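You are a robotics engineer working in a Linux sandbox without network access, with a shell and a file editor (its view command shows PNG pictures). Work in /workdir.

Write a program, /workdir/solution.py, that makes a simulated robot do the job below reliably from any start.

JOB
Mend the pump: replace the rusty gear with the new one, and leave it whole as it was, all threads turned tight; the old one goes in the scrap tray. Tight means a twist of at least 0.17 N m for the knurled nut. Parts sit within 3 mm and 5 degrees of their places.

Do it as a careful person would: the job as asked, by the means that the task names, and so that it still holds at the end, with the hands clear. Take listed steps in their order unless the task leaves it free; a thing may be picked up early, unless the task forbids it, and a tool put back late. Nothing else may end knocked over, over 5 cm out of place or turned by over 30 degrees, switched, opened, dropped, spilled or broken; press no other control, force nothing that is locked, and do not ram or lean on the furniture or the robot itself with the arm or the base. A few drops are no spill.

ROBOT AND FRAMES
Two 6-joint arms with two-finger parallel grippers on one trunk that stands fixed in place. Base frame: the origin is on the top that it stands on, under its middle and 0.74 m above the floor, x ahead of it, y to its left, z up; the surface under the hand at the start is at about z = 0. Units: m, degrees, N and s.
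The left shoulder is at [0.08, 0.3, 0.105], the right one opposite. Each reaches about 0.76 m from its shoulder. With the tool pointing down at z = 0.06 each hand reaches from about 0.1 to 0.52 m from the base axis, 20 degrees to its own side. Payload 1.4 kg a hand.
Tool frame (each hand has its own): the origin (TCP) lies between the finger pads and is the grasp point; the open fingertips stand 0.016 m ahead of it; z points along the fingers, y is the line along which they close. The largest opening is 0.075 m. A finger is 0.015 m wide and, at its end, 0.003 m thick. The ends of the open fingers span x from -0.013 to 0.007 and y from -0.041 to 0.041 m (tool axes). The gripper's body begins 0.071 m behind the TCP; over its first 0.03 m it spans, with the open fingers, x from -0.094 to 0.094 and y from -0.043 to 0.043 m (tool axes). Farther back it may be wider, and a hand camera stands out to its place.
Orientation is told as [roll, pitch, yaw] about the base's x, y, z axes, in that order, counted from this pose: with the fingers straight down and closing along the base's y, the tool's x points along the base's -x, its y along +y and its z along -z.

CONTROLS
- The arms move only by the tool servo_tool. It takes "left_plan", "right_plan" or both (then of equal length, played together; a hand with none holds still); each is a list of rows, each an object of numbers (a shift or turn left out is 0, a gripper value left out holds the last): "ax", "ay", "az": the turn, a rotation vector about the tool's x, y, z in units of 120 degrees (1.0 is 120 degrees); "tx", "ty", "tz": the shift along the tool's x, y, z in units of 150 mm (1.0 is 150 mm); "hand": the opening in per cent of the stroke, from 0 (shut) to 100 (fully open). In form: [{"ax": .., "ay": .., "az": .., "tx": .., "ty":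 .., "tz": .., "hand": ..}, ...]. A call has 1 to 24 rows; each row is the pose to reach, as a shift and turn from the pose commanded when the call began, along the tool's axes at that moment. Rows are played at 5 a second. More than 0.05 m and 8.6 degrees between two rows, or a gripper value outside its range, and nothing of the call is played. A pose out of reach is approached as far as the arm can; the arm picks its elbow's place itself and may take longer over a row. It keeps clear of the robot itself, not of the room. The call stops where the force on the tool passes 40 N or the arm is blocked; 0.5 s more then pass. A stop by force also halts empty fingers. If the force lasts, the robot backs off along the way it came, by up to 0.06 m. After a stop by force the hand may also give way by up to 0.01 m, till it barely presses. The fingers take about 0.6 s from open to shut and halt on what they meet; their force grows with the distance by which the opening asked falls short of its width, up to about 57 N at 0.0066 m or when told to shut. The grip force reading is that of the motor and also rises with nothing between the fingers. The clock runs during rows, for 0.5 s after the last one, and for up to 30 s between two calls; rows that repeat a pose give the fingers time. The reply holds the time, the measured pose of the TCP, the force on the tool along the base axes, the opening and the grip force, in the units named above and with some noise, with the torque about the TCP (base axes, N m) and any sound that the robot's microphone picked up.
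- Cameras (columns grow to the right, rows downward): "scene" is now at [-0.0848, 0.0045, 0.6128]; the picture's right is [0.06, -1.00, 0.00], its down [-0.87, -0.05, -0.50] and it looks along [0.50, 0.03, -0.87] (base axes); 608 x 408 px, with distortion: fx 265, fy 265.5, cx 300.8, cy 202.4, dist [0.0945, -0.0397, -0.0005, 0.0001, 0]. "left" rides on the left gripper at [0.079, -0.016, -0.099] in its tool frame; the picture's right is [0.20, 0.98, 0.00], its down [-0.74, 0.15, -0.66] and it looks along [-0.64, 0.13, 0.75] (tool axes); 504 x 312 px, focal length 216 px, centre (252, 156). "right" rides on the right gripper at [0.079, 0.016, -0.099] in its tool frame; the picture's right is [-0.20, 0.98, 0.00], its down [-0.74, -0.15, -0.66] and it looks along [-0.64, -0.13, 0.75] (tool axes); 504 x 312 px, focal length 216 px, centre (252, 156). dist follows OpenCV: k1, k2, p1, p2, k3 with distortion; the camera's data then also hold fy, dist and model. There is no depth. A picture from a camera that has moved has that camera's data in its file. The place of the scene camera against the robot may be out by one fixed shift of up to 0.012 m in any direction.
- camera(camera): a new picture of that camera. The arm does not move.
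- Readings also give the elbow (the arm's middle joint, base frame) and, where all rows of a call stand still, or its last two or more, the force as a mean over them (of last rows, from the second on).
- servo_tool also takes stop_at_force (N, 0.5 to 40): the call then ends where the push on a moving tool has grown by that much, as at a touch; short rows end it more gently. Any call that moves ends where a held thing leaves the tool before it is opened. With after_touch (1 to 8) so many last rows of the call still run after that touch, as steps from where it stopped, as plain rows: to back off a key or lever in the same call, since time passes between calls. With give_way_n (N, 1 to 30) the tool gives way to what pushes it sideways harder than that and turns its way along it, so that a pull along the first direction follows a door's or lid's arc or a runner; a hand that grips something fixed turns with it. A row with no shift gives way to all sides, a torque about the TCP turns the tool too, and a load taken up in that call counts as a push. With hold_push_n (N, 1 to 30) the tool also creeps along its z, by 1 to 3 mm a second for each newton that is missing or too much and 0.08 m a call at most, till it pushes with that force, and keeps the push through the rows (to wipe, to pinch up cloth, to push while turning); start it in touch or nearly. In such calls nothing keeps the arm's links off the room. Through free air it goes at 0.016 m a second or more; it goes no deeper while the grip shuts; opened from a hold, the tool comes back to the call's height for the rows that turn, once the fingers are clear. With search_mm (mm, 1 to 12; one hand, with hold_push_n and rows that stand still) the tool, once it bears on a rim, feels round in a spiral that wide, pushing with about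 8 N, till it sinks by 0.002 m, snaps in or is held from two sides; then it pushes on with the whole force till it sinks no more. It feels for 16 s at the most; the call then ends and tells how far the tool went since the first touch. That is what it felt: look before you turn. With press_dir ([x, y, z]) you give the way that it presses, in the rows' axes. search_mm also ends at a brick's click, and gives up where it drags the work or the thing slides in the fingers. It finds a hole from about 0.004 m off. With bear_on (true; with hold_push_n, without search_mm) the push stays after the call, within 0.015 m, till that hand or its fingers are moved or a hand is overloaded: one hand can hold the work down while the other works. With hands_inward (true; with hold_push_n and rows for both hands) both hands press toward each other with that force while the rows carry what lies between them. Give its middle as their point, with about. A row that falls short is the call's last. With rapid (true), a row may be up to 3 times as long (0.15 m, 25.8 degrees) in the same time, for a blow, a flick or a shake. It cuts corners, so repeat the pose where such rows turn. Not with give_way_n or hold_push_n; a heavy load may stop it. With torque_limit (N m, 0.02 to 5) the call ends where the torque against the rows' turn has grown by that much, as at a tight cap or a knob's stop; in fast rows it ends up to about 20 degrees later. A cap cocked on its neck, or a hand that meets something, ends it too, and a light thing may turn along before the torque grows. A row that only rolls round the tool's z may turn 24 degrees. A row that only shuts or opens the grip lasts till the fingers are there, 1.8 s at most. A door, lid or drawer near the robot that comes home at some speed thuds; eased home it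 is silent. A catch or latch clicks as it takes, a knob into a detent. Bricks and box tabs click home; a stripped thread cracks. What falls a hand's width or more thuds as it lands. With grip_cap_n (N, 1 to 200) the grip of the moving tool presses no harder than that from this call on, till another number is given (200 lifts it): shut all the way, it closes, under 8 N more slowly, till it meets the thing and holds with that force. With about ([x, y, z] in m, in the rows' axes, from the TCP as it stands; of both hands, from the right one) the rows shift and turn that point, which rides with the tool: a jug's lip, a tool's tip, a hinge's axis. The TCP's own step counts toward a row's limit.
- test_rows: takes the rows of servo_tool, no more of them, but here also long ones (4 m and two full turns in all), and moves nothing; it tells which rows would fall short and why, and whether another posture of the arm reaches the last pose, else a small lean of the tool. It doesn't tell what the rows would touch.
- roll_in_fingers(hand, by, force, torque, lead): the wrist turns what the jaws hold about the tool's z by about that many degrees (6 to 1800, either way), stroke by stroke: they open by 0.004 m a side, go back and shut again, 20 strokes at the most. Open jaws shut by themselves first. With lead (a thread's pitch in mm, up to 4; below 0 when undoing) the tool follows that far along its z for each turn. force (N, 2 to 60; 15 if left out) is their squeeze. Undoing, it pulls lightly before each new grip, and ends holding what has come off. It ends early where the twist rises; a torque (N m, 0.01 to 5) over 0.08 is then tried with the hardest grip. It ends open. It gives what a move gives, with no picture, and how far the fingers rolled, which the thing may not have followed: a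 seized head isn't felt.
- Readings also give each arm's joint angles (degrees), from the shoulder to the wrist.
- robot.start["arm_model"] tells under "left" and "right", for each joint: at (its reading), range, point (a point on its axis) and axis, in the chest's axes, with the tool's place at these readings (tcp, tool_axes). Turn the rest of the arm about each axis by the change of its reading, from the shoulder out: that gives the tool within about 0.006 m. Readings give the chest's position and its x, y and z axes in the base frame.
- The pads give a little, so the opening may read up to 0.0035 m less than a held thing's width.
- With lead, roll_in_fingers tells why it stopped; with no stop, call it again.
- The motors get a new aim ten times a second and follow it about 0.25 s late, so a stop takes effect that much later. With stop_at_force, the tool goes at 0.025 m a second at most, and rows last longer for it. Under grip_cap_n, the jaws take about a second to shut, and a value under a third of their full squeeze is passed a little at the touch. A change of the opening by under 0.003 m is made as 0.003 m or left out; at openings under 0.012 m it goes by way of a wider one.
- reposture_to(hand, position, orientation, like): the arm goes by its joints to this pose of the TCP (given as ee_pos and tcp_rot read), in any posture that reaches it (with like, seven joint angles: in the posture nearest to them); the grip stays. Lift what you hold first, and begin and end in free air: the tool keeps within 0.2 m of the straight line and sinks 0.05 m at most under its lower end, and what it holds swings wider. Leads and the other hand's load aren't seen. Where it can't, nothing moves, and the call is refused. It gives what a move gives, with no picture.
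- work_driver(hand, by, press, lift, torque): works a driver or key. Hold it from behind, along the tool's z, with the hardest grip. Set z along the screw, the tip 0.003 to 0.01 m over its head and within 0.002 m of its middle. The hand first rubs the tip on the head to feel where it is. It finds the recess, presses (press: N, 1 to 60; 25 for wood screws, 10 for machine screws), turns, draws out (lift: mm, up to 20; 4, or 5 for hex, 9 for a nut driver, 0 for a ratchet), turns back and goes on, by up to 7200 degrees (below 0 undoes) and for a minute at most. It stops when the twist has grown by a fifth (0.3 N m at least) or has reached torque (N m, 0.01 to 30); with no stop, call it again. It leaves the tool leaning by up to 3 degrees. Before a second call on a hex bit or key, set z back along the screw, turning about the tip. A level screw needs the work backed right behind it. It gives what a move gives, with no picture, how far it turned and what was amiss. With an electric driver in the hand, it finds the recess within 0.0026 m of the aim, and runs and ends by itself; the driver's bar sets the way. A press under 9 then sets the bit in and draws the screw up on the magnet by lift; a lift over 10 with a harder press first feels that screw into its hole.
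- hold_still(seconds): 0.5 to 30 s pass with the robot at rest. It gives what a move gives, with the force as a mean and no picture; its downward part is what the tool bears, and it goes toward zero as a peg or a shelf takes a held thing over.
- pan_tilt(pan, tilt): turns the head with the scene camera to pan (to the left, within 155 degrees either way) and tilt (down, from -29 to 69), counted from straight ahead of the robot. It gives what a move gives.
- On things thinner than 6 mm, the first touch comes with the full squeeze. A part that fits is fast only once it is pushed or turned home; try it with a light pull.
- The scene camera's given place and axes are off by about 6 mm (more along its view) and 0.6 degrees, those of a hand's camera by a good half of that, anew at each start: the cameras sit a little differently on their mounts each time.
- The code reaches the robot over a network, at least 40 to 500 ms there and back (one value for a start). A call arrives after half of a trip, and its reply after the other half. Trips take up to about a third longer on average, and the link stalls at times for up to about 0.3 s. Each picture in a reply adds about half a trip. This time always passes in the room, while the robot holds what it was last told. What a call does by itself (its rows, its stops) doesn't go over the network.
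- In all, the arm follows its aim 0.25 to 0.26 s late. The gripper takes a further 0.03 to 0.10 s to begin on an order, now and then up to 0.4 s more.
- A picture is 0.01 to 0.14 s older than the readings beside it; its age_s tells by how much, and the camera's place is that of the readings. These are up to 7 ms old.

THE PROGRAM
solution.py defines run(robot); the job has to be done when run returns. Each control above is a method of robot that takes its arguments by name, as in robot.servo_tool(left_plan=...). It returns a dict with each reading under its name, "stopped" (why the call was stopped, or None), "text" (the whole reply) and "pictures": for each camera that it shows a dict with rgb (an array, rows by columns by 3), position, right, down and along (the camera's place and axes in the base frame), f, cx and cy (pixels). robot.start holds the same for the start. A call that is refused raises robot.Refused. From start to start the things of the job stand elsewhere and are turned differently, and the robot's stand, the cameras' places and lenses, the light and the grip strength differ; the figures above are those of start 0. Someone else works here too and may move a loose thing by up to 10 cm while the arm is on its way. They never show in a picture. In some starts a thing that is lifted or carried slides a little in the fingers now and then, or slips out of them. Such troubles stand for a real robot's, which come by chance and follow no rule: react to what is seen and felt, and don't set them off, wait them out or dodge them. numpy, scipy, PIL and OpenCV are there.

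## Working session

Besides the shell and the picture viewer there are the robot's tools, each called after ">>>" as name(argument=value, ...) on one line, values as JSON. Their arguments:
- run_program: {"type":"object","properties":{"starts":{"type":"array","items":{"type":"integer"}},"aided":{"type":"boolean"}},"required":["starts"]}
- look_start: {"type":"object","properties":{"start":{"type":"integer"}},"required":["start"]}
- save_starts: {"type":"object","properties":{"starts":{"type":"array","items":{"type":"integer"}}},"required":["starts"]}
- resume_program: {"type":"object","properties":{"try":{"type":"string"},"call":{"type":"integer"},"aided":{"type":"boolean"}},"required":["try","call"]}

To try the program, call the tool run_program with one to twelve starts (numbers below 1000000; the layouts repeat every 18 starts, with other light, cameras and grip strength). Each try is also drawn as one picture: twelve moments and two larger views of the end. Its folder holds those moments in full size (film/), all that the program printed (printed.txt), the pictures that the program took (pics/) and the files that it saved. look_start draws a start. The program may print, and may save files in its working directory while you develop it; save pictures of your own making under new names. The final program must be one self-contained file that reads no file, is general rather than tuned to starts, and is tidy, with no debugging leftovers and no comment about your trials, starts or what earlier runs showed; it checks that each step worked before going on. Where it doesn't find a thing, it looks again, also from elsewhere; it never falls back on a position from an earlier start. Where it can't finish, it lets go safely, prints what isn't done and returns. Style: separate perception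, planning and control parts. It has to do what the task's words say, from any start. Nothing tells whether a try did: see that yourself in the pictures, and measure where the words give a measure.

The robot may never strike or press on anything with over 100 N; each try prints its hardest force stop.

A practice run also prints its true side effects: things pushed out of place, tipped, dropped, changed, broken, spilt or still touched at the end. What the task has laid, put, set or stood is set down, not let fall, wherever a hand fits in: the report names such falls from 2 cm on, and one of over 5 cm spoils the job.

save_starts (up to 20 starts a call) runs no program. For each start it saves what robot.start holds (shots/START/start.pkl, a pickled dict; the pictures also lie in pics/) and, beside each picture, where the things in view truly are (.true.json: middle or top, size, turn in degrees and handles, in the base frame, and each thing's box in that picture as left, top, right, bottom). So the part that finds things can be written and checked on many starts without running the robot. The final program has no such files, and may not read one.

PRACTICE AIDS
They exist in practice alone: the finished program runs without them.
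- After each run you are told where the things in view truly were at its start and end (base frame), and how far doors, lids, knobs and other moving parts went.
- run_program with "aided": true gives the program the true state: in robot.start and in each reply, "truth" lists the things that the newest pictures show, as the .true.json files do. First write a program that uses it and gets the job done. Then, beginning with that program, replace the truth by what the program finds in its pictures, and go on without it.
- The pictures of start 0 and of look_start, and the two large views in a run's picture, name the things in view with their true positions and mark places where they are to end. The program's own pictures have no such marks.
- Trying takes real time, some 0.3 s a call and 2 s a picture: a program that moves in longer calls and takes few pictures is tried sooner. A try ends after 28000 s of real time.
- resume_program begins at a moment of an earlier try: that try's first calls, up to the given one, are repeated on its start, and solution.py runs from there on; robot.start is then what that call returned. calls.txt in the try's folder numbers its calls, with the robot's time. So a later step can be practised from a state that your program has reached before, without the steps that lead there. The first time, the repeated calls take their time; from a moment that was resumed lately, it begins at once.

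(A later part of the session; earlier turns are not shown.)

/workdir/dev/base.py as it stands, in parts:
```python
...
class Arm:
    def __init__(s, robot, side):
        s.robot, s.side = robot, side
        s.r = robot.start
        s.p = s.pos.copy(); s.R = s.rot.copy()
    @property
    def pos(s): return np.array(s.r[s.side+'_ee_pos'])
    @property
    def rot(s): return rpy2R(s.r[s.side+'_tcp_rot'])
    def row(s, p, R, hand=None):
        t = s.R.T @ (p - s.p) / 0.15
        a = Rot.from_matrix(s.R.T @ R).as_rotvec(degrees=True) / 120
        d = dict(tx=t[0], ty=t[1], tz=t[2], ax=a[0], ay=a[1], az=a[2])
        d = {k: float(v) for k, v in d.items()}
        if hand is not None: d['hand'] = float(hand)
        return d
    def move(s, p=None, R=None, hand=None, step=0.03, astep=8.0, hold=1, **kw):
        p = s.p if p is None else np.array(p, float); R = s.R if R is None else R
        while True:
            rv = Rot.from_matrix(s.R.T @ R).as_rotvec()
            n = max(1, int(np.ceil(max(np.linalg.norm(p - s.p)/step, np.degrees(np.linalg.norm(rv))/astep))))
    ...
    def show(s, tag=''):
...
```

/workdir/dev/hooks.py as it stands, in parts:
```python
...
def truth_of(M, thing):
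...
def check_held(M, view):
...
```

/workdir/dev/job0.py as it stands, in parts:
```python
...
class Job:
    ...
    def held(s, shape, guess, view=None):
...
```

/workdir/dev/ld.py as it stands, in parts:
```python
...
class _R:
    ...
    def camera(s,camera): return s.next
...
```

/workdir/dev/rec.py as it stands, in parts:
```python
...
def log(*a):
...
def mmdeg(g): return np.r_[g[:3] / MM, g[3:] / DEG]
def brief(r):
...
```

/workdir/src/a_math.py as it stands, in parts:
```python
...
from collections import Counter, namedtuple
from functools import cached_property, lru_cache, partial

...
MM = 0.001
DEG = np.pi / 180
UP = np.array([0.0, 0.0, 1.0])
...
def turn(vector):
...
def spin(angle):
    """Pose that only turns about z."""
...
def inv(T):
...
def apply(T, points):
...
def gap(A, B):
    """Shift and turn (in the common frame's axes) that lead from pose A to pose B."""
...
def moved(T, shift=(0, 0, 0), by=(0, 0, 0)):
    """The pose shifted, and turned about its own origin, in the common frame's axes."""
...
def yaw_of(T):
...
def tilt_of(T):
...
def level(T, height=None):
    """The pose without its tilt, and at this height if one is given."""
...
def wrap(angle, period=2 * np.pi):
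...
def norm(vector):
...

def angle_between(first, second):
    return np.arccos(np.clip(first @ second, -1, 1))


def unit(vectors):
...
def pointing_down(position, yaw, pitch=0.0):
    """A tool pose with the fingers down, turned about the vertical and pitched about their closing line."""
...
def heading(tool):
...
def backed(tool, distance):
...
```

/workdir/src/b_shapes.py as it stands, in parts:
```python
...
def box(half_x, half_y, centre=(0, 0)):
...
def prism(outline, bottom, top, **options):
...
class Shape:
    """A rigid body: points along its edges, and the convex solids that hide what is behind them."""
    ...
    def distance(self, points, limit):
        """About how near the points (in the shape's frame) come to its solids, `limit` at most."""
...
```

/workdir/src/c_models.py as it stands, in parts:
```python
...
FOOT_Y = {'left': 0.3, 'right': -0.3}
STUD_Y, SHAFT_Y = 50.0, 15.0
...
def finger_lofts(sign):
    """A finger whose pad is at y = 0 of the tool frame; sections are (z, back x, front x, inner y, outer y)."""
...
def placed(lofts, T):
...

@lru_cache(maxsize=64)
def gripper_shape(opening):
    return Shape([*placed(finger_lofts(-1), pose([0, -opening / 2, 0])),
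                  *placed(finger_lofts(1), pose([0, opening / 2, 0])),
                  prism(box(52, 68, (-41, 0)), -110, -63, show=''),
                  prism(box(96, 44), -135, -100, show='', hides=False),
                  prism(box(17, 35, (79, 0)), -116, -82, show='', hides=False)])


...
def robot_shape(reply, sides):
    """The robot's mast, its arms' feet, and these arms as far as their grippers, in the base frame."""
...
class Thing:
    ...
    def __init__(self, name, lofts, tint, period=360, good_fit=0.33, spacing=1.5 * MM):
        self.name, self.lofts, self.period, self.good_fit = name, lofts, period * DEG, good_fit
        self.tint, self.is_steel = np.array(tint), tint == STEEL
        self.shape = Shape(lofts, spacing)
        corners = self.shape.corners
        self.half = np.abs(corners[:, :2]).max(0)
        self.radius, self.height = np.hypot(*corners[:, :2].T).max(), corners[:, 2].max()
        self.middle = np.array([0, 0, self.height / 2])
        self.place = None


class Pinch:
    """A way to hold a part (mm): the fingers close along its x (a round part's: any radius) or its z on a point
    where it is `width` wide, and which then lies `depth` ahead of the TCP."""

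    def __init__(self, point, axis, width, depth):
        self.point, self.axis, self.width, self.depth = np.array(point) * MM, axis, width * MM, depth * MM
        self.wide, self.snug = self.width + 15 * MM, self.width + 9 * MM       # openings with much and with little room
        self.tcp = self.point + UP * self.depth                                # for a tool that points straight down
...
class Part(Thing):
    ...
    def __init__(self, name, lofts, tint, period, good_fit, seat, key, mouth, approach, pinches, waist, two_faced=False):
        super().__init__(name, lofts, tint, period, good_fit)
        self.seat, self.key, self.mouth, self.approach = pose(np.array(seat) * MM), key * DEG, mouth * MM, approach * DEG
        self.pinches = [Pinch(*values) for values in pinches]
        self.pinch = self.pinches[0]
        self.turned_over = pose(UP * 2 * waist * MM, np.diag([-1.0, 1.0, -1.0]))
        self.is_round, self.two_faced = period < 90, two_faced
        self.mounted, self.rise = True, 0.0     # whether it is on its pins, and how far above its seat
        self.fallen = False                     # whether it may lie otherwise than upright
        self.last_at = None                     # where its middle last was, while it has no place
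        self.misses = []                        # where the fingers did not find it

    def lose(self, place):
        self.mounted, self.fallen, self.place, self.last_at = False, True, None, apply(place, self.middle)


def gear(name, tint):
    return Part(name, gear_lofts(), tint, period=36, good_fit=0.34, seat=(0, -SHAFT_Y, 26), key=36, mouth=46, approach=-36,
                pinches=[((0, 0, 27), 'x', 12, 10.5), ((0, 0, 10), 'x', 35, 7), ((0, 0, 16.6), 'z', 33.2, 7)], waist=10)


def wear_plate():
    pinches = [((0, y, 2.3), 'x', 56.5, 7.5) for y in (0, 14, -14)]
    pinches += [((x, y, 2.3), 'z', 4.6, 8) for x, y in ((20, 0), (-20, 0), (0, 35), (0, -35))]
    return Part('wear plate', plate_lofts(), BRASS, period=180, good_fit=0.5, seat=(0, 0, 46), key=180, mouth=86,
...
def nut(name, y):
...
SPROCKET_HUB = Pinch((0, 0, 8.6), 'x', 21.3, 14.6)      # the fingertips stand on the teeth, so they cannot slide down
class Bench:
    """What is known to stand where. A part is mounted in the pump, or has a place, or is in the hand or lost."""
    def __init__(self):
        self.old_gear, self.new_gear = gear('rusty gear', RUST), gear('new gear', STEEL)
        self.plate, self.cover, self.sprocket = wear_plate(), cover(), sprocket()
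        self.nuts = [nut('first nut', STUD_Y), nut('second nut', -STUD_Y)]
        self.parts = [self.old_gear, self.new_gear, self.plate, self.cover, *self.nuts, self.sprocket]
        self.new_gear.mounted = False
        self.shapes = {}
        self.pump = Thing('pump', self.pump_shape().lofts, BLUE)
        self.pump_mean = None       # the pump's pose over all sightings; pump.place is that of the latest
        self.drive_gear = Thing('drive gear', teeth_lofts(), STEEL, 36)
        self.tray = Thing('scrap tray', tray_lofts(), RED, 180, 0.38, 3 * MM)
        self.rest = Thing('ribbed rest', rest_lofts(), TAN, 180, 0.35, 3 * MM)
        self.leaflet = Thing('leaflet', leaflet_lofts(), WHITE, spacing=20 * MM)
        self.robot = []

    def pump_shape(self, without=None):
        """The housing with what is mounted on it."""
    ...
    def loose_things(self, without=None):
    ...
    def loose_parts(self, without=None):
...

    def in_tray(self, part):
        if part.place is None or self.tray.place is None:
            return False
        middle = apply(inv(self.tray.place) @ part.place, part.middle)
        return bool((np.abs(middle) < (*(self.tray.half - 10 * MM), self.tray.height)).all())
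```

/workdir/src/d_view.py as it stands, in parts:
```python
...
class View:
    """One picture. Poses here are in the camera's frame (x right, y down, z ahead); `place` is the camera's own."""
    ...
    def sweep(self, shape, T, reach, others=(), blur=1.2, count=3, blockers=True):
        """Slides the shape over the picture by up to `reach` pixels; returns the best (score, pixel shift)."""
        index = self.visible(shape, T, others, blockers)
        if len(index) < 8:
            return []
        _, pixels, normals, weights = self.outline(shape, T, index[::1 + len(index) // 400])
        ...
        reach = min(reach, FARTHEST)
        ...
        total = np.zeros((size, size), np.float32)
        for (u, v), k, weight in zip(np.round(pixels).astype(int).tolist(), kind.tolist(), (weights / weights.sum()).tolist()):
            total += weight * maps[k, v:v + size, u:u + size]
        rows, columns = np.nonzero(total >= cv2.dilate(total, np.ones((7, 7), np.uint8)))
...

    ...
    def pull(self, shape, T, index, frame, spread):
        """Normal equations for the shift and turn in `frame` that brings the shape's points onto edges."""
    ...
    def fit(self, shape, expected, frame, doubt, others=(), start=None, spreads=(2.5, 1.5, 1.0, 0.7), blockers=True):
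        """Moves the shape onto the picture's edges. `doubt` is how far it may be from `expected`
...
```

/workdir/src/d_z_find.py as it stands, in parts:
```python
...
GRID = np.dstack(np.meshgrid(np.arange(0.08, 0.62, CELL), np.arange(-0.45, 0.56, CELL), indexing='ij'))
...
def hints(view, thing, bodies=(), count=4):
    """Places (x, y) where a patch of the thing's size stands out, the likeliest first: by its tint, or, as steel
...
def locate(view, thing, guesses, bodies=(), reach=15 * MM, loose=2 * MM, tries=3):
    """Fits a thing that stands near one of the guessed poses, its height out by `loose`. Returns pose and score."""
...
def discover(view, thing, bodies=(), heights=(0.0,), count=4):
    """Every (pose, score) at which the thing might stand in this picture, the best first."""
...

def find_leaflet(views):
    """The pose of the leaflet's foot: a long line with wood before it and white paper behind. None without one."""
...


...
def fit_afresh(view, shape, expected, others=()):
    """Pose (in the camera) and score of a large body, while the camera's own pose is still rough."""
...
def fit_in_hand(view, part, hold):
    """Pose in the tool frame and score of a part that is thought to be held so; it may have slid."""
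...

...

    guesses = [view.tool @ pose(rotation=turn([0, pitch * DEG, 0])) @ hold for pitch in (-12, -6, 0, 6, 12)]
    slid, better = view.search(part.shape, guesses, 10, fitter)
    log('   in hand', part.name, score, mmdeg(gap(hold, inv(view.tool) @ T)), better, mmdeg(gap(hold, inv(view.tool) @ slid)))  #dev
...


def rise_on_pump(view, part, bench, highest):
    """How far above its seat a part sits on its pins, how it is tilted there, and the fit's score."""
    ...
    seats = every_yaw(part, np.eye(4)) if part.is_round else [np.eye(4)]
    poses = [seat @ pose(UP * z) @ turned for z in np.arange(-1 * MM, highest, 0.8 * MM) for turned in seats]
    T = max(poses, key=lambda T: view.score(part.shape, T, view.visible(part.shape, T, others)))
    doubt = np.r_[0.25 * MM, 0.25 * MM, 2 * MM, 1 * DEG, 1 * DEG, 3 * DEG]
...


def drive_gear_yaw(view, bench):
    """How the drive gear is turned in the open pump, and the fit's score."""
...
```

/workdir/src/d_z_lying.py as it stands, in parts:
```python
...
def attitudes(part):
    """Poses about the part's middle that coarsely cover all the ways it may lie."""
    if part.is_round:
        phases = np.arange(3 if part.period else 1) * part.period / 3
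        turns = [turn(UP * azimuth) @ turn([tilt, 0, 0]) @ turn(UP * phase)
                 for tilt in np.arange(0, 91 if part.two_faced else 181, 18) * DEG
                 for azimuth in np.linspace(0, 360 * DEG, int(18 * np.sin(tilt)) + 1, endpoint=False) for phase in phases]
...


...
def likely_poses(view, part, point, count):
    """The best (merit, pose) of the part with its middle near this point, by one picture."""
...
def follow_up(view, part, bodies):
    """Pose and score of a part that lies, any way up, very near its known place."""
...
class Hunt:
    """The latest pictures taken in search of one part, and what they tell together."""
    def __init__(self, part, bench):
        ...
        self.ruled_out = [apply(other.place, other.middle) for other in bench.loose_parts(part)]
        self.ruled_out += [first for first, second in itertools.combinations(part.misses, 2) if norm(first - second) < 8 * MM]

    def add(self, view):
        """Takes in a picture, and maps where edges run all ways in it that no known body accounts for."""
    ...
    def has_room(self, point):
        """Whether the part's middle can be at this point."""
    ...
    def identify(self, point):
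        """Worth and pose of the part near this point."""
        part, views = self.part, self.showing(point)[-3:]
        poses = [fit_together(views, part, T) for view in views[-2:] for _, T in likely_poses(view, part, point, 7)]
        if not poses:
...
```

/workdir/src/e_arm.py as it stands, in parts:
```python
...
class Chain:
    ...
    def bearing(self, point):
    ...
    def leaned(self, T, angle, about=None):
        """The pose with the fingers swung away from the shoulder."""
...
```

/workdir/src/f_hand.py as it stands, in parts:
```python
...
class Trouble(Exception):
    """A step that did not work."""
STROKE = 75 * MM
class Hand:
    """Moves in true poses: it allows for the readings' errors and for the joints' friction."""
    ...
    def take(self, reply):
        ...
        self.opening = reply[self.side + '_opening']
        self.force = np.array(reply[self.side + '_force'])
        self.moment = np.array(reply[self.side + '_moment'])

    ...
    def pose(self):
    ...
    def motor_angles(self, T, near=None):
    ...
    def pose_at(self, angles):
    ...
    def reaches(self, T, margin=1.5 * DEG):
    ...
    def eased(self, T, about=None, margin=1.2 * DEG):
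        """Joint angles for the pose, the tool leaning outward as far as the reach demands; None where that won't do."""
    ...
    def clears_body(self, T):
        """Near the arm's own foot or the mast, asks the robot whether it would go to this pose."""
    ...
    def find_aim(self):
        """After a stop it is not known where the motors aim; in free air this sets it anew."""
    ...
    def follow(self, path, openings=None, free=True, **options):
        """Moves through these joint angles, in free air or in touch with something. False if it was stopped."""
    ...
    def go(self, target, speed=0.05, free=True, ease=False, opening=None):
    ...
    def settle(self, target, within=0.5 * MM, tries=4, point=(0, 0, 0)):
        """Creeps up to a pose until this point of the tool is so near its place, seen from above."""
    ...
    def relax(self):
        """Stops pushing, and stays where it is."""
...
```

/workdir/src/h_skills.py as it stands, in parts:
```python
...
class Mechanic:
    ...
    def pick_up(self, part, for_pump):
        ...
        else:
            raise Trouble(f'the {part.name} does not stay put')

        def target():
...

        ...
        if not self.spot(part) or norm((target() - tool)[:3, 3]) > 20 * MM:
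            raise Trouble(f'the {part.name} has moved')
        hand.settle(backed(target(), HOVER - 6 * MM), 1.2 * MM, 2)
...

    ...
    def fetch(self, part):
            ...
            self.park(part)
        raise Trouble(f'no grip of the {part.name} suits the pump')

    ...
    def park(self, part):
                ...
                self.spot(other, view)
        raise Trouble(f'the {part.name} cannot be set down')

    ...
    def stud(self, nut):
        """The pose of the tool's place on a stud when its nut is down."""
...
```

View /workdir/start0/pics/000_scene.png

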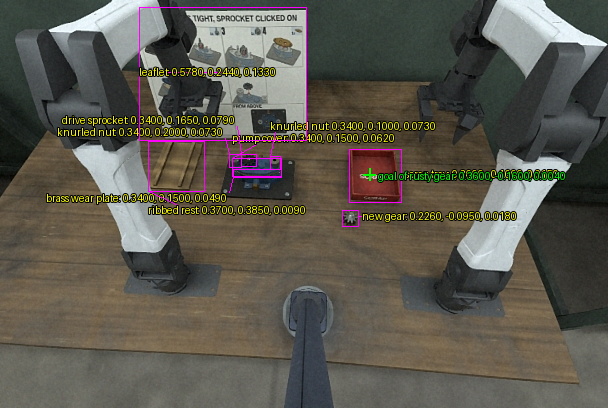

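```bash
cd /workdir && python3 - <<'EOF'
import re
def sub(path, old, new, count=1):
    s = open(path).read()
    assert old in s, (path, old)
    open(path, 'w').write(s.replace(old, new, count))

sub('src/d_view.py', """        for (u, v), k, weight in zip(np.round(pixels).astype(int).tolist(), kind.tolist(), (weights / weights.sum()).tolist()):
""", """        weights = weights * np.sqrt(len(index) / len(weights) / weights.sum())
        for (u, v), k, weight in zip(np.round(pixels).astype(int).tolist(), kind.tolist(), weights.tolist()):
""")
sub('src/c_models.py', """@lru_cache(maxsize=64)
def gripper_shape(opening):
    return Shape([*placed(finger_lofts(-1), pose([0, -opening / 2, 0])),
                  *placed(finger_lofts(1), pose([0, opening / 2, 0])),
                  prism(box(52, 68, (-41, 0)), -110, -63, show=''),
                  prism(box(96, 44), -135, -100, show='', hides=False),
                  prism(box(17, 35, (79, 0)), -116, -82, show='', hides=False)])
""", """PALM = Shape([prism(box(52, 68, (-41, 0)), -110, -63, show=''),
              prism(box(96, 44), -135, -100, show='', hides=False),
              prism(box(17, 35, (79, 0)), -116, -82, show='', hides=False)])


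@lru_cache(maxsize=64)
def gripper_shape(opening):
    return Shape([*placed(finger_lofts(-1), pose([0, -opening / 2, 0])),
                  *placed(finger_lofts(1), pose([0, opening / 2, 0])), *PALM.lofts])
""")
sub('src/c_models.py', """    def lose(self, place):
        self.mounted, self.fallen, self.place, self.last_at = False, True, None, apply(place, self.middle)
""", """    def lose(self, place):
        self.mounted, self.fallen, self.place, self.last_at = False, True, None, apply(place, self.middle)
        self.key = min(self.key, self.period or self.key)

    def mount(self, rise):
        self.mounted, self.fallen, self.place, self.rise = True, False, None, rise

    def turned_like(self, place, other):
        \"\"\"Of the poses that look the same as `place`, the one nearest to `other`.\"\"\"
        yaw = yaw_of(inv(place) @ other)
        return place @ spin(yaw - wrap(yaw, self.period) if self.period else yaw)
""")
sub('src/c_models.py', """        self.place = None


class Pinch:""", """        self.place = None
        self.fallen = False         # whether it may lie otherwise than upright

    def turned_like(self, place, other):
        \"\"\"Of the poses that look the same as `place`, the one nearest to `other`.\"\"\"
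        yaw = yaw_of(inv(place) @ other)
        return place @ spin(yaw - wrap(yaw, self.period) if self.period else yaw)


class Pinch:""")
sub('src/c_models.py', """        self.mounted, self.fallen, self.place, self.rise = True, False, None, rise

    def turned_like(self, place, other):
        \"\"\"Of the poses that look the same as `place`, the one nearest to `other`.\"\"\"
        yaw = yaw_of(inv(place) @ other)
        return place @ spin(yaw - wrap(yaw, self.period) if self.period else yaw)
""", """        self.mounted, self.fallen, self.place, self.rise = True, False, None, rise
""")
sub('src/c_models.py', """        self.fallen = False                     # whether it may lie otherwise than upright
""", "")
sub('src/c_models.py', """    def in_tray(self, part):""", """    def rise_of(self, part, place):
        \"\"\"How far above its seat a part in this pose is; None if it is not on its pins.\"\"\"
        seat = self.pump.place @ part.seat
        error = gap(seat, part.turned_like(place, seat))
        on_pins = norm(error[:2]) < 3.5 * MM and norm(error[3:5]) < 8 * DEG and (part.is_round or abs(error[5]) < 5 * DEG)
        return error[2] if on_pins and -4 * MM < error[2] < part.mouth - part.seat[2, 3] + 2 * MM else None

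    def in_tray(self, part):""")
sub('src/f_hand.py', """        self.force = np.array(reply[self.side + '_force'])
""", """        self.squeezes = reply[self.side + '_finger_force'] > 12 and self.opening > 1 * MM
        self.force = np.array(reply[self.side + '_force'])
""")
sub('src/d_z_lying.py', """for view in views[-2:] for _, T in likely_poses(view, part, point, 7)]""",
    """for view in views for _, T in likely_poses(view, part, point, 14 // len(views))]""")
EOF
cat > src/g_plan.py <<'EOF'


# ======================================================================================
# Planning: routes, grips and free spots
# ======================================================================================

HOVER = 21 * MM         # from a grip back to where the fingertips are clear of the part
SHALLOWEST = 14.6 * MM  # how far ahead of the TCP the fingers can still hold something

Grip = namedtuple('Grip', 'tool pinch opening')


def clearance(movers, bodies, limit):
    """About how near the moving (shape, pose) pairs come to the standing ones, `limit` at most."""
    for shape, T in movers:
        for other, place in bodies:
            between = inv(place) @ T
            limit = other.distance(apply(between, shape.skin), limit)
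            limit = shape.distance(apply(inv(between), other.skin), limit)
    return limit


def lowest(movers):
    return min(apply(T, shape.corners)[:, 2].min() for shape, T in movers)


def gripper_at(tool, opening):
    return [(gripper_shape(round(opening, 3)), tool)]


def distance_to(thing, points):
    """From points (x, y) to the thing's footprint."""
    corners = apply(inv(level(thing.place)) @ thing.place, thing.shape.corners)[:, :2]
    local = (np.asarray(points) - thing.place[:2, 3]) @ spin(yaw_of(thing.place))[:2, :2]
    return np.linalg.norm(np.maximum(0, np.maximum(corners.min(0) - local, local - corners.max(0))), axis=-1)


def lean_of(hold):
    """The angle between the fingers and the downward axis of a part that is held so."""
    return np.pi - tilt_of(hold)


class Planner:
    MARGIN = 11 * MM        # kept from everything on the way
    CRUISE = 42 * MM        # the hand and its load stay this far above the bench, over what may have been moved there

    def __init__(self, hand, bench):
        self.hand, self.bench = hand, bench

    def route(self, target, load, opening):
        """Joint angles, row by row, that lead up, across and down to the target."""
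        hand, here = self.hand, self.hand.pose
        carried = gripper_at(np.eye(4), max(opening, hand.opening)) + load
        bodies = self.bench.bodies()
        floor = self.CRUISE if norm((target - here)[:2, 3]) > 25 * MM else 5 * MM
        pace = np.array([0.03, 7 * DEG]) if load else np.array([0.045, 16 * DEG])

        def is_clear(angles, margin):
            movers = [(shape, hand.pose_at(angles) @ T) for shape, T in carried]
            return lowest(movers) > floor and clearance(movers, bodies, margin) >= margin

        for margin, height in itertools.product((self.MARGIN, 3 * MM), np.arange(0.03, 0.21, 0.008)):
            tops = [moved(T, UP * max(0, height - T[2, 3])) for T in (here, target)]
            first, last = (hand.eased(T) for T in tops)
            if first is None or last is None or not is_clear(first, margin) or not is_clear(last, margin):
                continue
            change = gap(*tops)
            count = int(max(norm(change[:3]) / pace[0], np.abs(last - first).max() / pace[1], norm(change[3:]) / pace[1])) + 1
            if all(is_clear(angles, margin) for angles in np.linspace(first, last, 2 * count + 3)[1:-1]):
                even = np.linspace(0, 1, int(1.3 * count) + 2)
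                across = [first + (last - first) * share for share in (1 - np.cos(np.pi * even)) / 4 + even / 2]
                up = hand.line(here, tops[0], 0.07, True) if tops[0][2, 3] > here[2, 3] + 1 * MM else []
                down = hand.line(tops[1], target, 0.07, True) if tops[1][2, 3] > target[2, 3] + 1 * MM else []
                return up + across + across[-1:] * bool(down) + down
        raise Trouble('there is no clear way for the hand')

    def is_free(self, tool, opening, without, margin):
        """Whether the gripper fits in at this pose."""
        movers = gripper_at(tool, opening)
        return (lowest(movers) > -6 * MM and lowest([(PALM, tool)]) > 10 * MM
                and clearance(movers, self.bench.bodies(without), margin) >= margin)

    def viewpoint(self, point, side=0, distance=0.11):
        """A pose from which the hand's camera sees what is round this point, from so many degrees to one side; None if
        there is none."""
        hand = self.hand
        for farther, turned in itertools.product((0, 0.03, 0.06), (0, -20, 20, -45, 45, -90, 90)):
            tool = pointing_down(point, hand.chain.bearing(point) + (side + turned) * DEG)
            angles = hand.eased(tool @ pose([0.02, 0, -distance - farther]), np.asarray(point), 3 * DEG)
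            if angles is not None and self.is_free(hand.pose_at(angles), STROKE, None, self.MARGIN + 3 * MM):
                return hand.pose_at(angles) if hand.clears_body(hand.pose_at(angles)) else None
        return None

    def over_pump(self, turned, height, back):
        """A pose for looking at the whole pump."""
        centre = self.bench.pump.place[:3, 3] * (1, 1, 0)
        return pointing_down(centre + UP * height, self.hand.chain.bearing(centre) + turned * DEG) @ pose([back, 0, 0])

    # ---- at the pump

    def mounted_grip(self, part, pinch):
        """The grip, in the pump's frame, that takes a mounted part."""
        pump, point = self.bench.pump.place, apply(part.seat, pinch.tcp) + UP * part.rise
        for turned in (0, 180, 30, -30, 150, -150, 60, -60) if part.is_round else (0, 180):
            tool = pointing_down(point, part.approach + turned * DEG)
            if (self.hand.reaches(pump @ tool, 4 * DEG) and self.is_free(pump @ tool, pinch.snug, part, 1 * MM)
                    and self.hand.reaches(backed(pump @ tool, part.mouth - part.seat[2, 3] - part.rise + 4 * MM))):
                return Grip(tool, pinch, pinch.snug)
        raise Trouble(f'the {part.name} is out of reach')

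    def seating(self, part, pinch, hold, approach):
        """The pose in the pump's frame in which the part, held so, can be put in with the tool's heading nearest to
        `approach`. None if it cannot be put in with this hold."""
        hand, pump = self.hand, self.bench.pump.place
        if lean_of(hold) > 5 * DEG or pinch.width != part.pinch.width or (not part.period and norm(hold[:2, 3]) > 3.5 * MM):
            return None
        seats = [part.seat @ spin(k * part.key) for k in range(round(360 * DEG / part.key))]
        for seat in sorted(seats, key=lambda seat: abs(wrap(heading(seat @ inv(hold)) - approach))):
            tool = pump @ seat @ inv(hold)
            if (hand.reaches(tool, 4 * DEG) and hand.reaches(moved(tool, UP * (part.mouth - seat[2, 3] + 5 * MM)))
                    and self.is_free(moved(tool, UP * 1.5 * MM), pinch.snug, part, 1.5 * MM)):
                return seat
        return None

    def stroke(self, centre, low, high):
        """The widest range of headings, half a turn at most, through which the tool can turn about a stud."""
        hand = self.hand
        yaws = hand.chain.bearing(centre[:3, 3]) - yaw_of(centre) + np.arange(-110, 111, 10) * DEG
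        good = [all(hand.reaches(centre @ pointing_down(UP * z, yaw)) for z in (low, high)) for yaw in yaws]
        for span in range(18, 2, -1):
            firsts = [k for k in range(len(yaws) - span) if all(good[k:k + span + 1])]
            if firsts:
                first = firsts[len(firsts) // 2]
                return yaws[first], yaws[first + span]
        raise Trouble('the hand cannot turn at the nut')

    # ---- taking a loose part

    def pinch_poses(self, part):
        """(cost, lean, pinch, tool pose with the TCP at the pinch's point) for all the ways to close the fingers on the
        part as it lies. The less they lean against its axis, the more nearly upright it can be set down."""
        place, down = part.place, -part.place[:3, 2]
        wanted = yaw_of(place) + part.approach if part.key > 100 * DEG else self.hand.chain.bearing(place[:3, 3])
        yaws = np.arctan2(-place[2, 0], place[2, 1]) + np.arange(0, 360, 15) * DEG if part.is_round else np.array([0, np.pi])
        for rank, pinch in enumerate(part.pinches):
            lines = np.array([UP, -UP]) if pinch.axis == 'z' else np.c_[np.cos(yaws), np.sin(yaws), 0 * yaws]
            for line in lines @ place[:3, :3].T:
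                if abs(line[2]) > np.sin(50 * DEG):
                    continue
                ahead = unit(line * line[2] - UP)
                square = pose(apply(place, pinch.point), np.c_[np.cross(line, ahead), line, ahead])
                best = round(np.clip(np.arctan2(down @ square[:3, 0], down @ ahead) / DEG, -45, 45))
                for pitch in np.unique([best, 0, 12, -12, 24, -24, 33, -33, 42, -42]) * DEG:
                    tool = square @ pose(rotation=turn([0, pitch, 0]))
                    lean = angle_between(tool[:3, 2], down)
                    lean = min(lean, np.pi - lean) if part.two_faced else lean
                    slant = 0.6 * abs(np.arcsin(line[2])) + 0.15 * abs(pitch)
                    yield lean + slant + 6 * DEG * rank + 0.05 * abs(wrap(heading(tool) - wanted)), lean, pinch, tool

    def fitted_grip(self, part, pinch, tool, opening, margin):
        """The grip with the fingers as deep as there is room for them; None if there is no room or no reach."""
        hand, bottom = self.hand, lowest([(part.shape, part.place)])
        floor = (bottom if bottom < 5 * MM else 0) + 0.3 * MM
        deepest = max(pinch.depth, (floor - lowest(gripper_at(tool, opening))) / -tool[2, 2])
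        if deepest > SHALLOWEST or not hand.reaches(backed(tool, deepest), 3 * DEG):
            return None
        for depth in np.linspace(deepest, SHALLOWEST, 3):
            T = backed(tool, depth)
            if (clearance(gripper_at(T, pinch.width + 4 * MM), [(part.shape, part.place)], 1 * MM) > 0
                    and self.is_free(moved(T, UP * margin), opening, part, margin)):
                way_in = all(self.is_free(backed(T, back), opening, part, 1 * MM) for back in np.array([0.5, 1, 2]) * HOVER)
                return Grip(T, pinch, opening) if way_in and hand.reaches(backed(T, HOVER)) and hand.clears_body(T) else None
        return None

    def grips(self, part, most_lean=np.pi):
        """The grips in which the hand can take the part where it lies; the handiest first."""
        options = [(cost + extra * DEG, pinch, tool, opening, margin * MM)
                   for cost, lean, pinch, tool in self.pinch_poses(part) if lean <= most_lean
                   for extra, opening, margin in ((0, pinch.wide, 5), (20, pinch.wide, 1), (30, pinch.snug, 1))]
        options.sort(key=lambda option: option[0])
        return filter(None, (self.fitted_grip(part, *option[1:]) for option in options))

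    def best_grip(self, part, for_pump):
        """For the pump, that is one in which the part can be put in, if there is any."""
        suited = (grip for grip in (self.grips(part, 4 * DEG) if for_pump else ())
                  if self.seating(part, grip.pinch, inv(grip.tool) @ part.place, part.approach) is not None)
        for grip in itertools.chain(suited, self.grips(part)):
            return grip
        raise Trouble(f'the hand cannot get at the {part.name}')

    # ---- setting a part down

    def free_spots(self, part, space):
        """Points (x, y) on the bench with so much space round the part; the nearest to the pump first."""
        bench = self.bench
        points = GRID[::4, ::4].reshape(-1, 2)
        things = [thing for thing in (bench.pump, bench.leaflet, *bench.loose_things(part)) if thing.place is not None]
        room = np.min([distance_to(thing, points) for thing in things], 0)
        reach = np.linalg.norm(points - self.hand.chain.foot, axis=1)
        good = (room > part.radius + 24 * MM) & (reach > 0.2) & (reach < 0.39) & (points[:, 0] > 0.13 + part.radius)
        cost = np.linalg.norm(points - bench.pump.place[:2, 3], axis=1) + 0.5 * points[:, 0]
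        cost += 5 * np.maximum(0, part.radius + space - room)
        return points[good][np.argsort(cost[good])]

    def rest_slots(self, part):
        bench = self.bench
        if part.is_round or bench.rest.place is None:
            return []
        slots = sorted((bench.rest.place @ pose([x, 0, bench.rest.height]) for x in (-0.04, 0.04)), key=lambda T: T[0, 3])
        return [T @ spin(yaw) for T in slots for yaw in (0, np.pi)
                if all(distance_to(other, T[:2, 3]) > 0.04 for other in bench.loose_parts(part))]

    def bench_places(self, part, pinch, hold):
        """Poses in which the part or a fingertip touches the bench: as nearly upright as the wrist may allow and turned
        as in the pump, or else on its side so that the wrist can lean farther the next time."""
        fingers, lean = inv(hold)[:3, 2], lean_of(hold)
        azimuth = np.arctan2(fingers[1], fingers[0])
        spots = self.free_spots(part, 24 * MM if lean < 25 * DEG else 70 * MM)[:48:3]
        for tilt in np.arange(max(0, lean - 48 * DEG), lean + 1 * DEG, 6 * DEG):
            tipped = pose(rotation=turn(tilt * np.array([-np.sin(azimuth), np.cos(azimuth), 0]))) @ pose(-part.middle)
            height = -lowest([(part.shape, tipped)] + gripper_at(tipped @ inv(hold), pinch.snug))
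            for x, y in spots:
                if lean < 25 * DEG:
                    yaws = yaw_of(self.bench.pump.place) + np.array([0, 45, -45, 90, -90, 135, -135, 180]) * DEG
                else:
                    yaws = self.hand.chain.bearing((x, y)) - azimuth + np.array([90, -90, 60, -60, 30, -30, 0]) * DEG
                yield from (pose([x, y, height]) @ spin(yaw) @ tipped for yaw in yaws)

    def parking(self, part, pinch, hold):
        """Where to put the part for the time being, and whether that is on the ribbed rest."""
        hand, slots = self.hand, self.rest_slots(part) if lean_of(hold) < 25 * DEG else []
        for number, place in enumerate(itertools.chain(slots, self.bench_places(part, pinch, hold))):
            tool = place @ inv(hold)
            if (self.is_free(moved(tool, UP * 2 * MM), pinch.wide, part, 3 * MM) and hand.reaches(tool, 4 * DEG)
                    and hand.reaches(moved(tool, UP * 0.025)) and self.is_free(backed(tool, HOVER), pinch.wide, part, 3 * MM)
                    and hand.clears_body(tool)):
                return place, number < len(slots)
        raise Trouble(f'there is no room to put the {part.name} down')

    def into_tray(self, part, pinch, hold):
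        """The tool pose that sets the part on the tray's floor, leaning as little as the reach allows."""
        hand, tray = self.hand, self.bench.tray
        points = [apply(tray.place, [x, y, 0.004]) for x in (-0.03, 0, 0.03) for y in (-0.015, 0, 0.015)]
        points.sort(key=lambda point: norm(point[:2] - hand.chain.foot))
        for lean, point, turned in itertools.product(np.arange(0, 61, 4) * DEG, points[:5], (60, 90, 30, 0, -30, -60)):
            tool = hand.chain.leaned(pointing_down(point, hand.chain.bearing(point) + turned * DEG), lean)
            bottom = lowest([(part.shape, tool @ hold)] + gripper_at(tool, pinch.snug))
            tool = moved(tool, np.r_[(point - apply(tool @ hold, part.middle))[:2], point[2] - bottom])
            if (hand.reaches(tool, 3 * DEG) and hand.reaches(moved(tool, UP * 0.045))
                    and self.is_free(tool, pinch.wide, part, 8 * MM) and hand.clears_body(tool)):
                return tool
        raise Trouble('the scrap tray is out of reach')
EOF
grep -n "down\|blocked\|push\|pull\|rise" runs/023_start1/log.txt | cut -c1-170 | sed -n 1,70p
```

```text
185:183    down 40.0 [ 2.96 -1.72 18.57 -0.38 -0.69  0.  ] [ 7.4 -3.3  3.6] 
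189:184 blocked [ 2.66 -1.3  19.01 -0.45 -0.64  0.23]
194:188    down 38.57 [ 0.86 -0.56 12.02 -0.1  -0.14  0.08] [0.9 0.2 0.9] 
195:189    down 29.57 [ 0.32 -0.51  2.4  -0.1  -0.12  0.01] [ 0.8 -0.1  0.3] 
196:190    down 22.0 [ 0.41 -0.18 -1.82 -0.14 -0.11  0.01] [ 1.  -2.   4.2] 
198:194    rise new gear -1.18 0.33 0.49 T:(340,135,26 y0 t0)
217:213    down 80.0 [ 0.9  -0.73 31.66  0.08  0.16  0.15] [-0.3  0.1 -1.3] 
218:214    down 71.0 [ 1.28 -0.96 25.62 -0.11 -0.13  0.14] [ 2.9 -1.9 -1.9] 
219:215    down 62.0 [ 0.55 -0.41 13.73  0.08  0.14  0.04] [ 2.7 -2.1 -0.2] 
220:216    down 53.0 [ 0.98 -0.68 11.81 -0.15 -0.21 -0.01] [ 3.  -2.8  0.6] 
224:217 blocked [ 0.49 -0.09 11.95  0.03 -0.43 -0.05]
229:224    down 51.81 [ 0.76  0.01  3.38  0.09 -0.   -0.01] [ 0.4 -2.  -1. ] 
230:225    down 42.81 [ 0.75 -1.69 -1.41 -0.32 -0.04  0.03] [0.9 0.8 1.7] 
232:229    rise wear plate -1.35 1.12 0.71 T:(340,150,46 y-90 t0)
251:245    down 80.0 [ 0.52 -0.31 26.81 -0.    0.59  0.04] [-1.2 -0.7 -2.4] 
252:246    down 71.0 [ 0.31 -0.22 20.45  0.03  0.26  0.23] [ 4.5 -2.5 -2.8] 
253:247    down 62.0 [ 0.4  -0.06 11.87 -0.17 -0.26 -0.2 ] [ 4.  -2.3 -1.9] 
254:248    down 53.0 [ 0.28 -0.26  0.37  0.1  -0.05 -0.09] [ 0.8  1.1 -1.3] 
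255:249    down 47.0 [ 0.62 -0.43 -0.65  0.05  0.    0.17] [ 0.2 -1.5  1.1] 
257:253    rise cover -0.29 0.44 0.57 T:(340,150,51 y-90 t0)
276:272    down 67.5 [ 0.16 -0.45  9.07 -0.1   0.19 -0.04] [2.5 1.1 5.1] 
277:273    down 65.5 [ 0.91  1.72  5.87  0.5  -0.37 -0.03] [ 4.3 -0.3  0.6] 
320:318    rise first nut -0.34 0.29 0.49 T:(340,200,61 y146 t0) (236,93,0 y-81 t0)
339:337    down 67.5 [ 0.53  0.67  5.85  0.47  0.07 -0.39] [-0.8  0.7  0.7] 
340:338    down 65.5 [ 0.58  0.56  6.38  0.29  0.02 -0.08] [ 3.4 -2.7  2. ] 
383:383    rise second nut -0.41 0.07 0.62 T:(340,200,61 y146 t0) (340,100,61 y-3 t0)
402:400    down 80.0 [-0.16  0.66  5.72 -0.04  0.02  0.19] [-1.2 -0.9  2.6] 
403:401    down 73.0 [-0.27  0.66  1.63  0.03 -0.14 -0.07] [ 3.1 -1.7  4.3] 
404:402    push 8.0 [-0.51  0.33  1.24  0.08 -0.21  0.03] [ 3.7 -2.4 10. ] 
405:403    push 15.0 [-0.14  0.56  0.98 -0.34 -0.88 -0.01] [ 2.2 -3.1 13.3] 
406:404    push 22.0 [-0.18  0.62  0.7  -0.65 -1.42 -0.01] [ 2.1 -4.1 16.7] 
407:405    push 29.0 [-0.17  0.63  0.2  -0.96 -1.93 -0.01] [-1.7 -2.  18.7] 
408:406    push 36.0 [-0.19  0.63 -0.98 -1.24 -2.51 -0.02] [-0.6 -2.4 23.3] heard: snap
409:408    pull [-0.91  0.76  0.79  0.14  0.07 -0.09] [-4.7  3.9 -6.4] 
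411:412    rise sprocket -0.27 0.28 0.42 T:(340,165,74 y-90 t0)
```

```bash
cd /workdir && git init -q . 2>/dev/null; mv src/h_skills.py /tmp/h_skills_old.py
cat > src/h1_carrier.py <<'EOF'


# ======================================================================================
# Control: moving the working hand with its load
# ======================================================================================

class Slipped(Trouble):
    """The held part has left the fingers."""


GOOD_FIT = 0.33         # the least score at which the pump or a held part counts as seen


class Carrier:
    """Moves the working hand, and keeps track of what it holds."""

    def __init__(self, robot):
        self.robot, self.bench = robot, Bench()
        self.hand, self.idle = Hand(robot, 'left'), Hand(robot, 'right')
        self.planner = Planner(self.hand, self.bench)
        self.held = self.pinch = None   # the part in the hand, and how the fingers have it
        self.hold = self.grasp = None   # its pose in the tool frame: as last seen, and as it was taken or has slid

    def look(self):
        """A picture of the hand's camera; it also tells how the held part sits in the fingers."""
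        view = self.hand.look()
        if self.held:
            hold, score = fit_in_hand(view, self.held, self.grasp)
            if score > GOOD_FIT:
                self.hold = hold
                if not is_near(self.grasp, hold, 2.5 * MM, 3.5 * DEG):
                    self.grasp = hold
            view.blockers.append((self.held.shape, view.tool @ self.hold))
            check_held(self, view)  #dev
        return view

    def check_hold(self):
        part = self.held
        if part and self.hand.opening < 0.55 * self.pinch.width - 2 * MM:
            log('SLIPPED', part.name, self.hand.opening, (self.hand.pose @ self.hold)[:3, 3] / MM, brief(self.hand.reply))  #dev
            part.lose(self.hand.pose @ self.hold)
            self.held = None
            raise Slipped(f'the {part.name} slipped from the fingers')

    def move(self, target, speed=0.05, free=True, ease=False):
        whole = self.hand.go(target, speed, free, ease)
        self.check_hold()
        return whole

    def lift(self, height):
        self.move(moved(self.hand.pose, UP * height), 0.035, ease=True)

    def withdraw(self, distance=HOVER):
        self.move(backed(self.hand.pose, distance), ease=True)

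    def travel(self, target, opening=None):
        """Goes over everything to a pose in free air."""
        hand, load = self.hand, [(self.held.shape, self.hold)] if self.held else []
        path = self.planner.route(target, load, hand.opening if opening is None else opening)
        inject(self, path)  #dev
        whole = hand.follow(path, None if opening is None else {min(2, len(path) - 1): opening}, rapid=not load)
        self.check_hold()
        if not whole:
            self.back_off()
            raise Trouble('the hand was stopped on its way')
        hand.find_aim()
        log('travelled', len(path), 'rows', mmdeg(gap(hand.pose, target)))  #dev

    def lower(self, tool, beyond=14 * MM):
        """Goes down to a pose, and so far beyond it, until something bears the load. Returns the height over the pose."""
        hand = self.hand
        height = (hand.pose - tool)[2, 3]
        while height > -beyond:
            height = max(height - 14 * MM, -3.5 * MM) if height > 0 else height - 4 * MM
            self.move(moved(tool, UP * height), 0.025, free=False, ease=True)
            if (hand.pose - tool)[2, 3] > height + 3 * MM:
                break
        log('lowered', mmdeg(gap(tool, hand.pose)), hand.force, height / MM)  #dev
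        return (hand.pose - tool)[2, 3]

    def close_on(self, part, place, grip):
        """Shuts the fingers on a part that is in this pose."""
        hand = self.hand
        hand.grip(0)
        log('closed on', part.name, hand.opening / MM, hand.reply[hand.side + '_finger_force'])  #dev
        if not grip.pinch.fits(hand.opening):
            if not part.mounted:
                part.misses.append(apply(place, part.middle))
                part.lose(place)
            hand.grip(grip.opening)
            raise Trouble(f'the fingers missed the {part.name}')
        hold = inv(hand.pose) @ place
        hold[1, 3] -= apply(hold, grip.pinch.point)[1]
        self.take(part, grip.pinch, hold @ part.turned_over if part.two_faced and hold[2, 2] > 0 else hold)

    def take(self, part, pinch, hold):
        self.held, self.pinch, self.hold, self.grasp = part, pinch, hold, hold
        part.place = None

    def release(self, opening):
        """Stops pushing and opens the fingers. Returns where the part is left."""
        self.hand.relax()
        self.check_hold()
        place, self.held = self.hand.pose @ self.hold, None
        self.hand.grip(opening)
        return place

    def back_off(self):
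        """Ends whatever the hand was at and brings it into free air; a part that is on its pins stays there."""
        hand = self.hand
        hand.relax()
        if self.held and self.held.mounted:
            self.held = None
        if hand.squeezes and not self.held:
            hand.grip(hand.opening + 10 * MM)
        if hand.pose[2, 3] < 0.125:
            (self.lift if self.held else self.withdraw)(HOVER)
        hand.find_aim()
EOF
cat > src/h2_scout.py <<'EOF'


# ======================================================================================
# Control: going to look
# ======================================================================================

class Scout(Carrier):
    """Takes the cameras to where things may be, and notes on the bench what they show."""
    PUMP_VIEWS = ((20, 0.14, 0.02), (-60, 0.13, 0.02), (85, 0.122, 0), (0, 0.11, 0.09), (-15, 0.122, 0),
                  (50, 0.13, 0.04), (-40, 0.13, 0.04))

    def visit(self, viewpoint):
        """Goes to a pose to look from. False if there is no way there."""
        try:
            if viewpoint is not None:
                self.travel(viewpoint, None if self.held else STROKE)
            return viewpoint is not None
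        except Slipped:
            raise
        except Trouble:
            return False

    # ---- getting to know the bench

    def head_views(self, first=None):
        """Pictures of the head's camera, from one direction after the other."""
        if first is not None:
            yield View(first)
        for pan, tilt in ((0, 58), (28, 55), (-28, 55)):
            self.robot.pan_tilt(pan=pan, tilt=tilt)
            yield View(self.robot.camera(camera='scene')['pictures']['scene'])

    def survey(self):
        """Finds the pump and what stands round it, picks the hand to work with and takes the other one away."""
        bench = self.bench
        bench.robot = [(robot_shape(self.robot.start, ('left', 'right')), np.eye(4))]
        for view in self.head_views(self.robot.start['pictures']['scene']):
            if bench.leaflet.place is None:
                bench.leaflet.place = find_leaflet([view])
            for thing in (bench.pump, bench.tray, bench.rest):
                found = discover(view, thing, bench.bodies(), count=3) if thing.place is None else []
                if found and found[0][1] > GOOD_FIT:
                    thing.place = level(found[0][0], 0.0)
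                    log('survey', thing.name, found[0][1], thing.place[:2, 3] / MM, yaw_of(thing.place) / DEG)  #dev
            if all(thing.place is not None for thing in (bench.pump, bench.tray, bench.rest)):
                break
        if bench.pump.place is None:
            raise Trouble('the pump is not to be seen')
        bench.new_gear.leads = list(hints(view, bench.new_gear, bench.bodies(), 5))
        if bench.pump.place[1, 3] * FOOT_Y[self.hand.side] < 0:
            self.hand, self.idle = self.idle, self.hand
            self.planner = Planner(self.hand, bench)
        y = FOOT_Y[self.idle.side]
        self.idle.go(pointing_down([0.25, 1.45 * y, 0.125], np.sign(y) * 35 * DEG), 0.15, ease=True)
        bench.robot = [(robot_shape(self.idle.reply, [self.idle.side]), np.eye(4))]

    def calibrate(self):
        """Looks at the pump from several sides to learn where the hand and its camera truly are."""
        hand, bench, pump = self.hand, self.bench, self.bench.pump
        rough, sightings = pump.place, []
        for values in self.PUMP_VIEWS:
            if len(sightings) == 5 or not self.visit(self.planner.over_pump(*values)):
                continue
            view, shape = hand.look(), bench.pump_shape()
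            T, score = fit_afresh(view, shape, pump.place)
            if not hand.calibration.sightings:
                other, better = fit_afresh(view, shape, pump.place @ spin(np.pi))
                if better > max(score, 0.45):
                    T, score, rough = other, better, rough @ spin(np.pi)
            log('calibrate', score, mmdeg(gap(pump.place, view.place @ T)))  #dev
            if score > 0.45:
                pump.place = hand.calibration.add('pump', rough, (0.01, 0.01, 2 * DEG), hand.angles, hand.slack, T)
                sightings.append((view, T))
                log('   cal', hand.calibration.values[:7] / DEG, pump.place[:2, 3] / MM, yaw_of(pump.place) / DEG)  #dev
        if len(hand.calibration.sightings) < 3:
            raise Trouble("the hand's camera does not make out the pump")
        bench.pump_mean = pump.place
        for thing in (bench.tray, bench.rest, bench.leaflet):
            if thing.place is not None:
                thing.place = moved(thing.place, (pump.place - rough)[:3, 3])
        for view, T in sightings:
            view.place = pump.place @ inv(T)
        self.refine_leaflet([view for view, _ in sightings])

    def refine_leaflet(self, views):
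        """The hand's camera tells better where the leaflet's foot runs, but does not see its ends."""
        leaflet, foot = self.bench.leaflet, find_leaflet(views)
        if leaflet.place is None:
            leaflet.place = foot
        elif foot is not None and abs((inv(foot) @ leaflet.place)[0, 3]) < 0.05:
            leaflet.place = foot @ pose([0, (inv(foot) @ leaflet.place)[1, 3], 0])
        log('leaflet', None if leaflet.place is None else np.r_[leaflet.place[:2, 3] / MM, yaw_of(leaflet.place) / DEG], foot is not None)  #dev

    # ---- at the pump

    def fit_pump(self, view):
        """Pose (in the camera) and score of the pump, as far from its known place as the readings may be out."""
        expected = inv(view.place) @ self.bench.pump_mean
        return view.fit(self.bench.pump_shape(), expected, view.tool, np.r_[[1.5 * MM] * 3, [0.4 * DEG] * 3])

    def sight_pump(self):
        """Renews the pump's place against the hand's. Returns the picture."""
        bench, view = self.bench, self.look()
        T, score = self.fit_pump(view)
        if score < 0.42:
            T, score = max((T, score), fit_afresh(view, bench.pump_shape(), bench.pump_mean), key=lambda fit: fit[1])
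        log('   pump', score, mmdeg(gap(bench.pump_mean, view.place @ T)))  #dev
        if score < GOOD_FIT:
            raise Trouble('the pump is not where it was')
        bench.pump.place = view.place @ T
        return view

    def is_on_pins(self, part):
        """Looks whether the part is on its pins, and notes how far above its seat."""
        rise, tilt, score = rise_on_pump(self.sight_pump(), part, self.bench)
        log('   rise', part.name, rise / MM, tilt / DEG, score, truth_of(self, part))  #dev
        if score < min(part.good_fit, 0.4) or tilt > 8 * DEG:
            return False
        part.mount(rise, tilt)
        return True

    def take_stock(self, part):
        """Finds out what has become of a part after something has gone wrong with it."""
        seat = self.bench.pump_mean @ part.seat
        if part.mounted or (part.is_lost and norm((part.last_at - seat[:3, 3])[:2]) < 25 * MM):
            for side in (0, -50):
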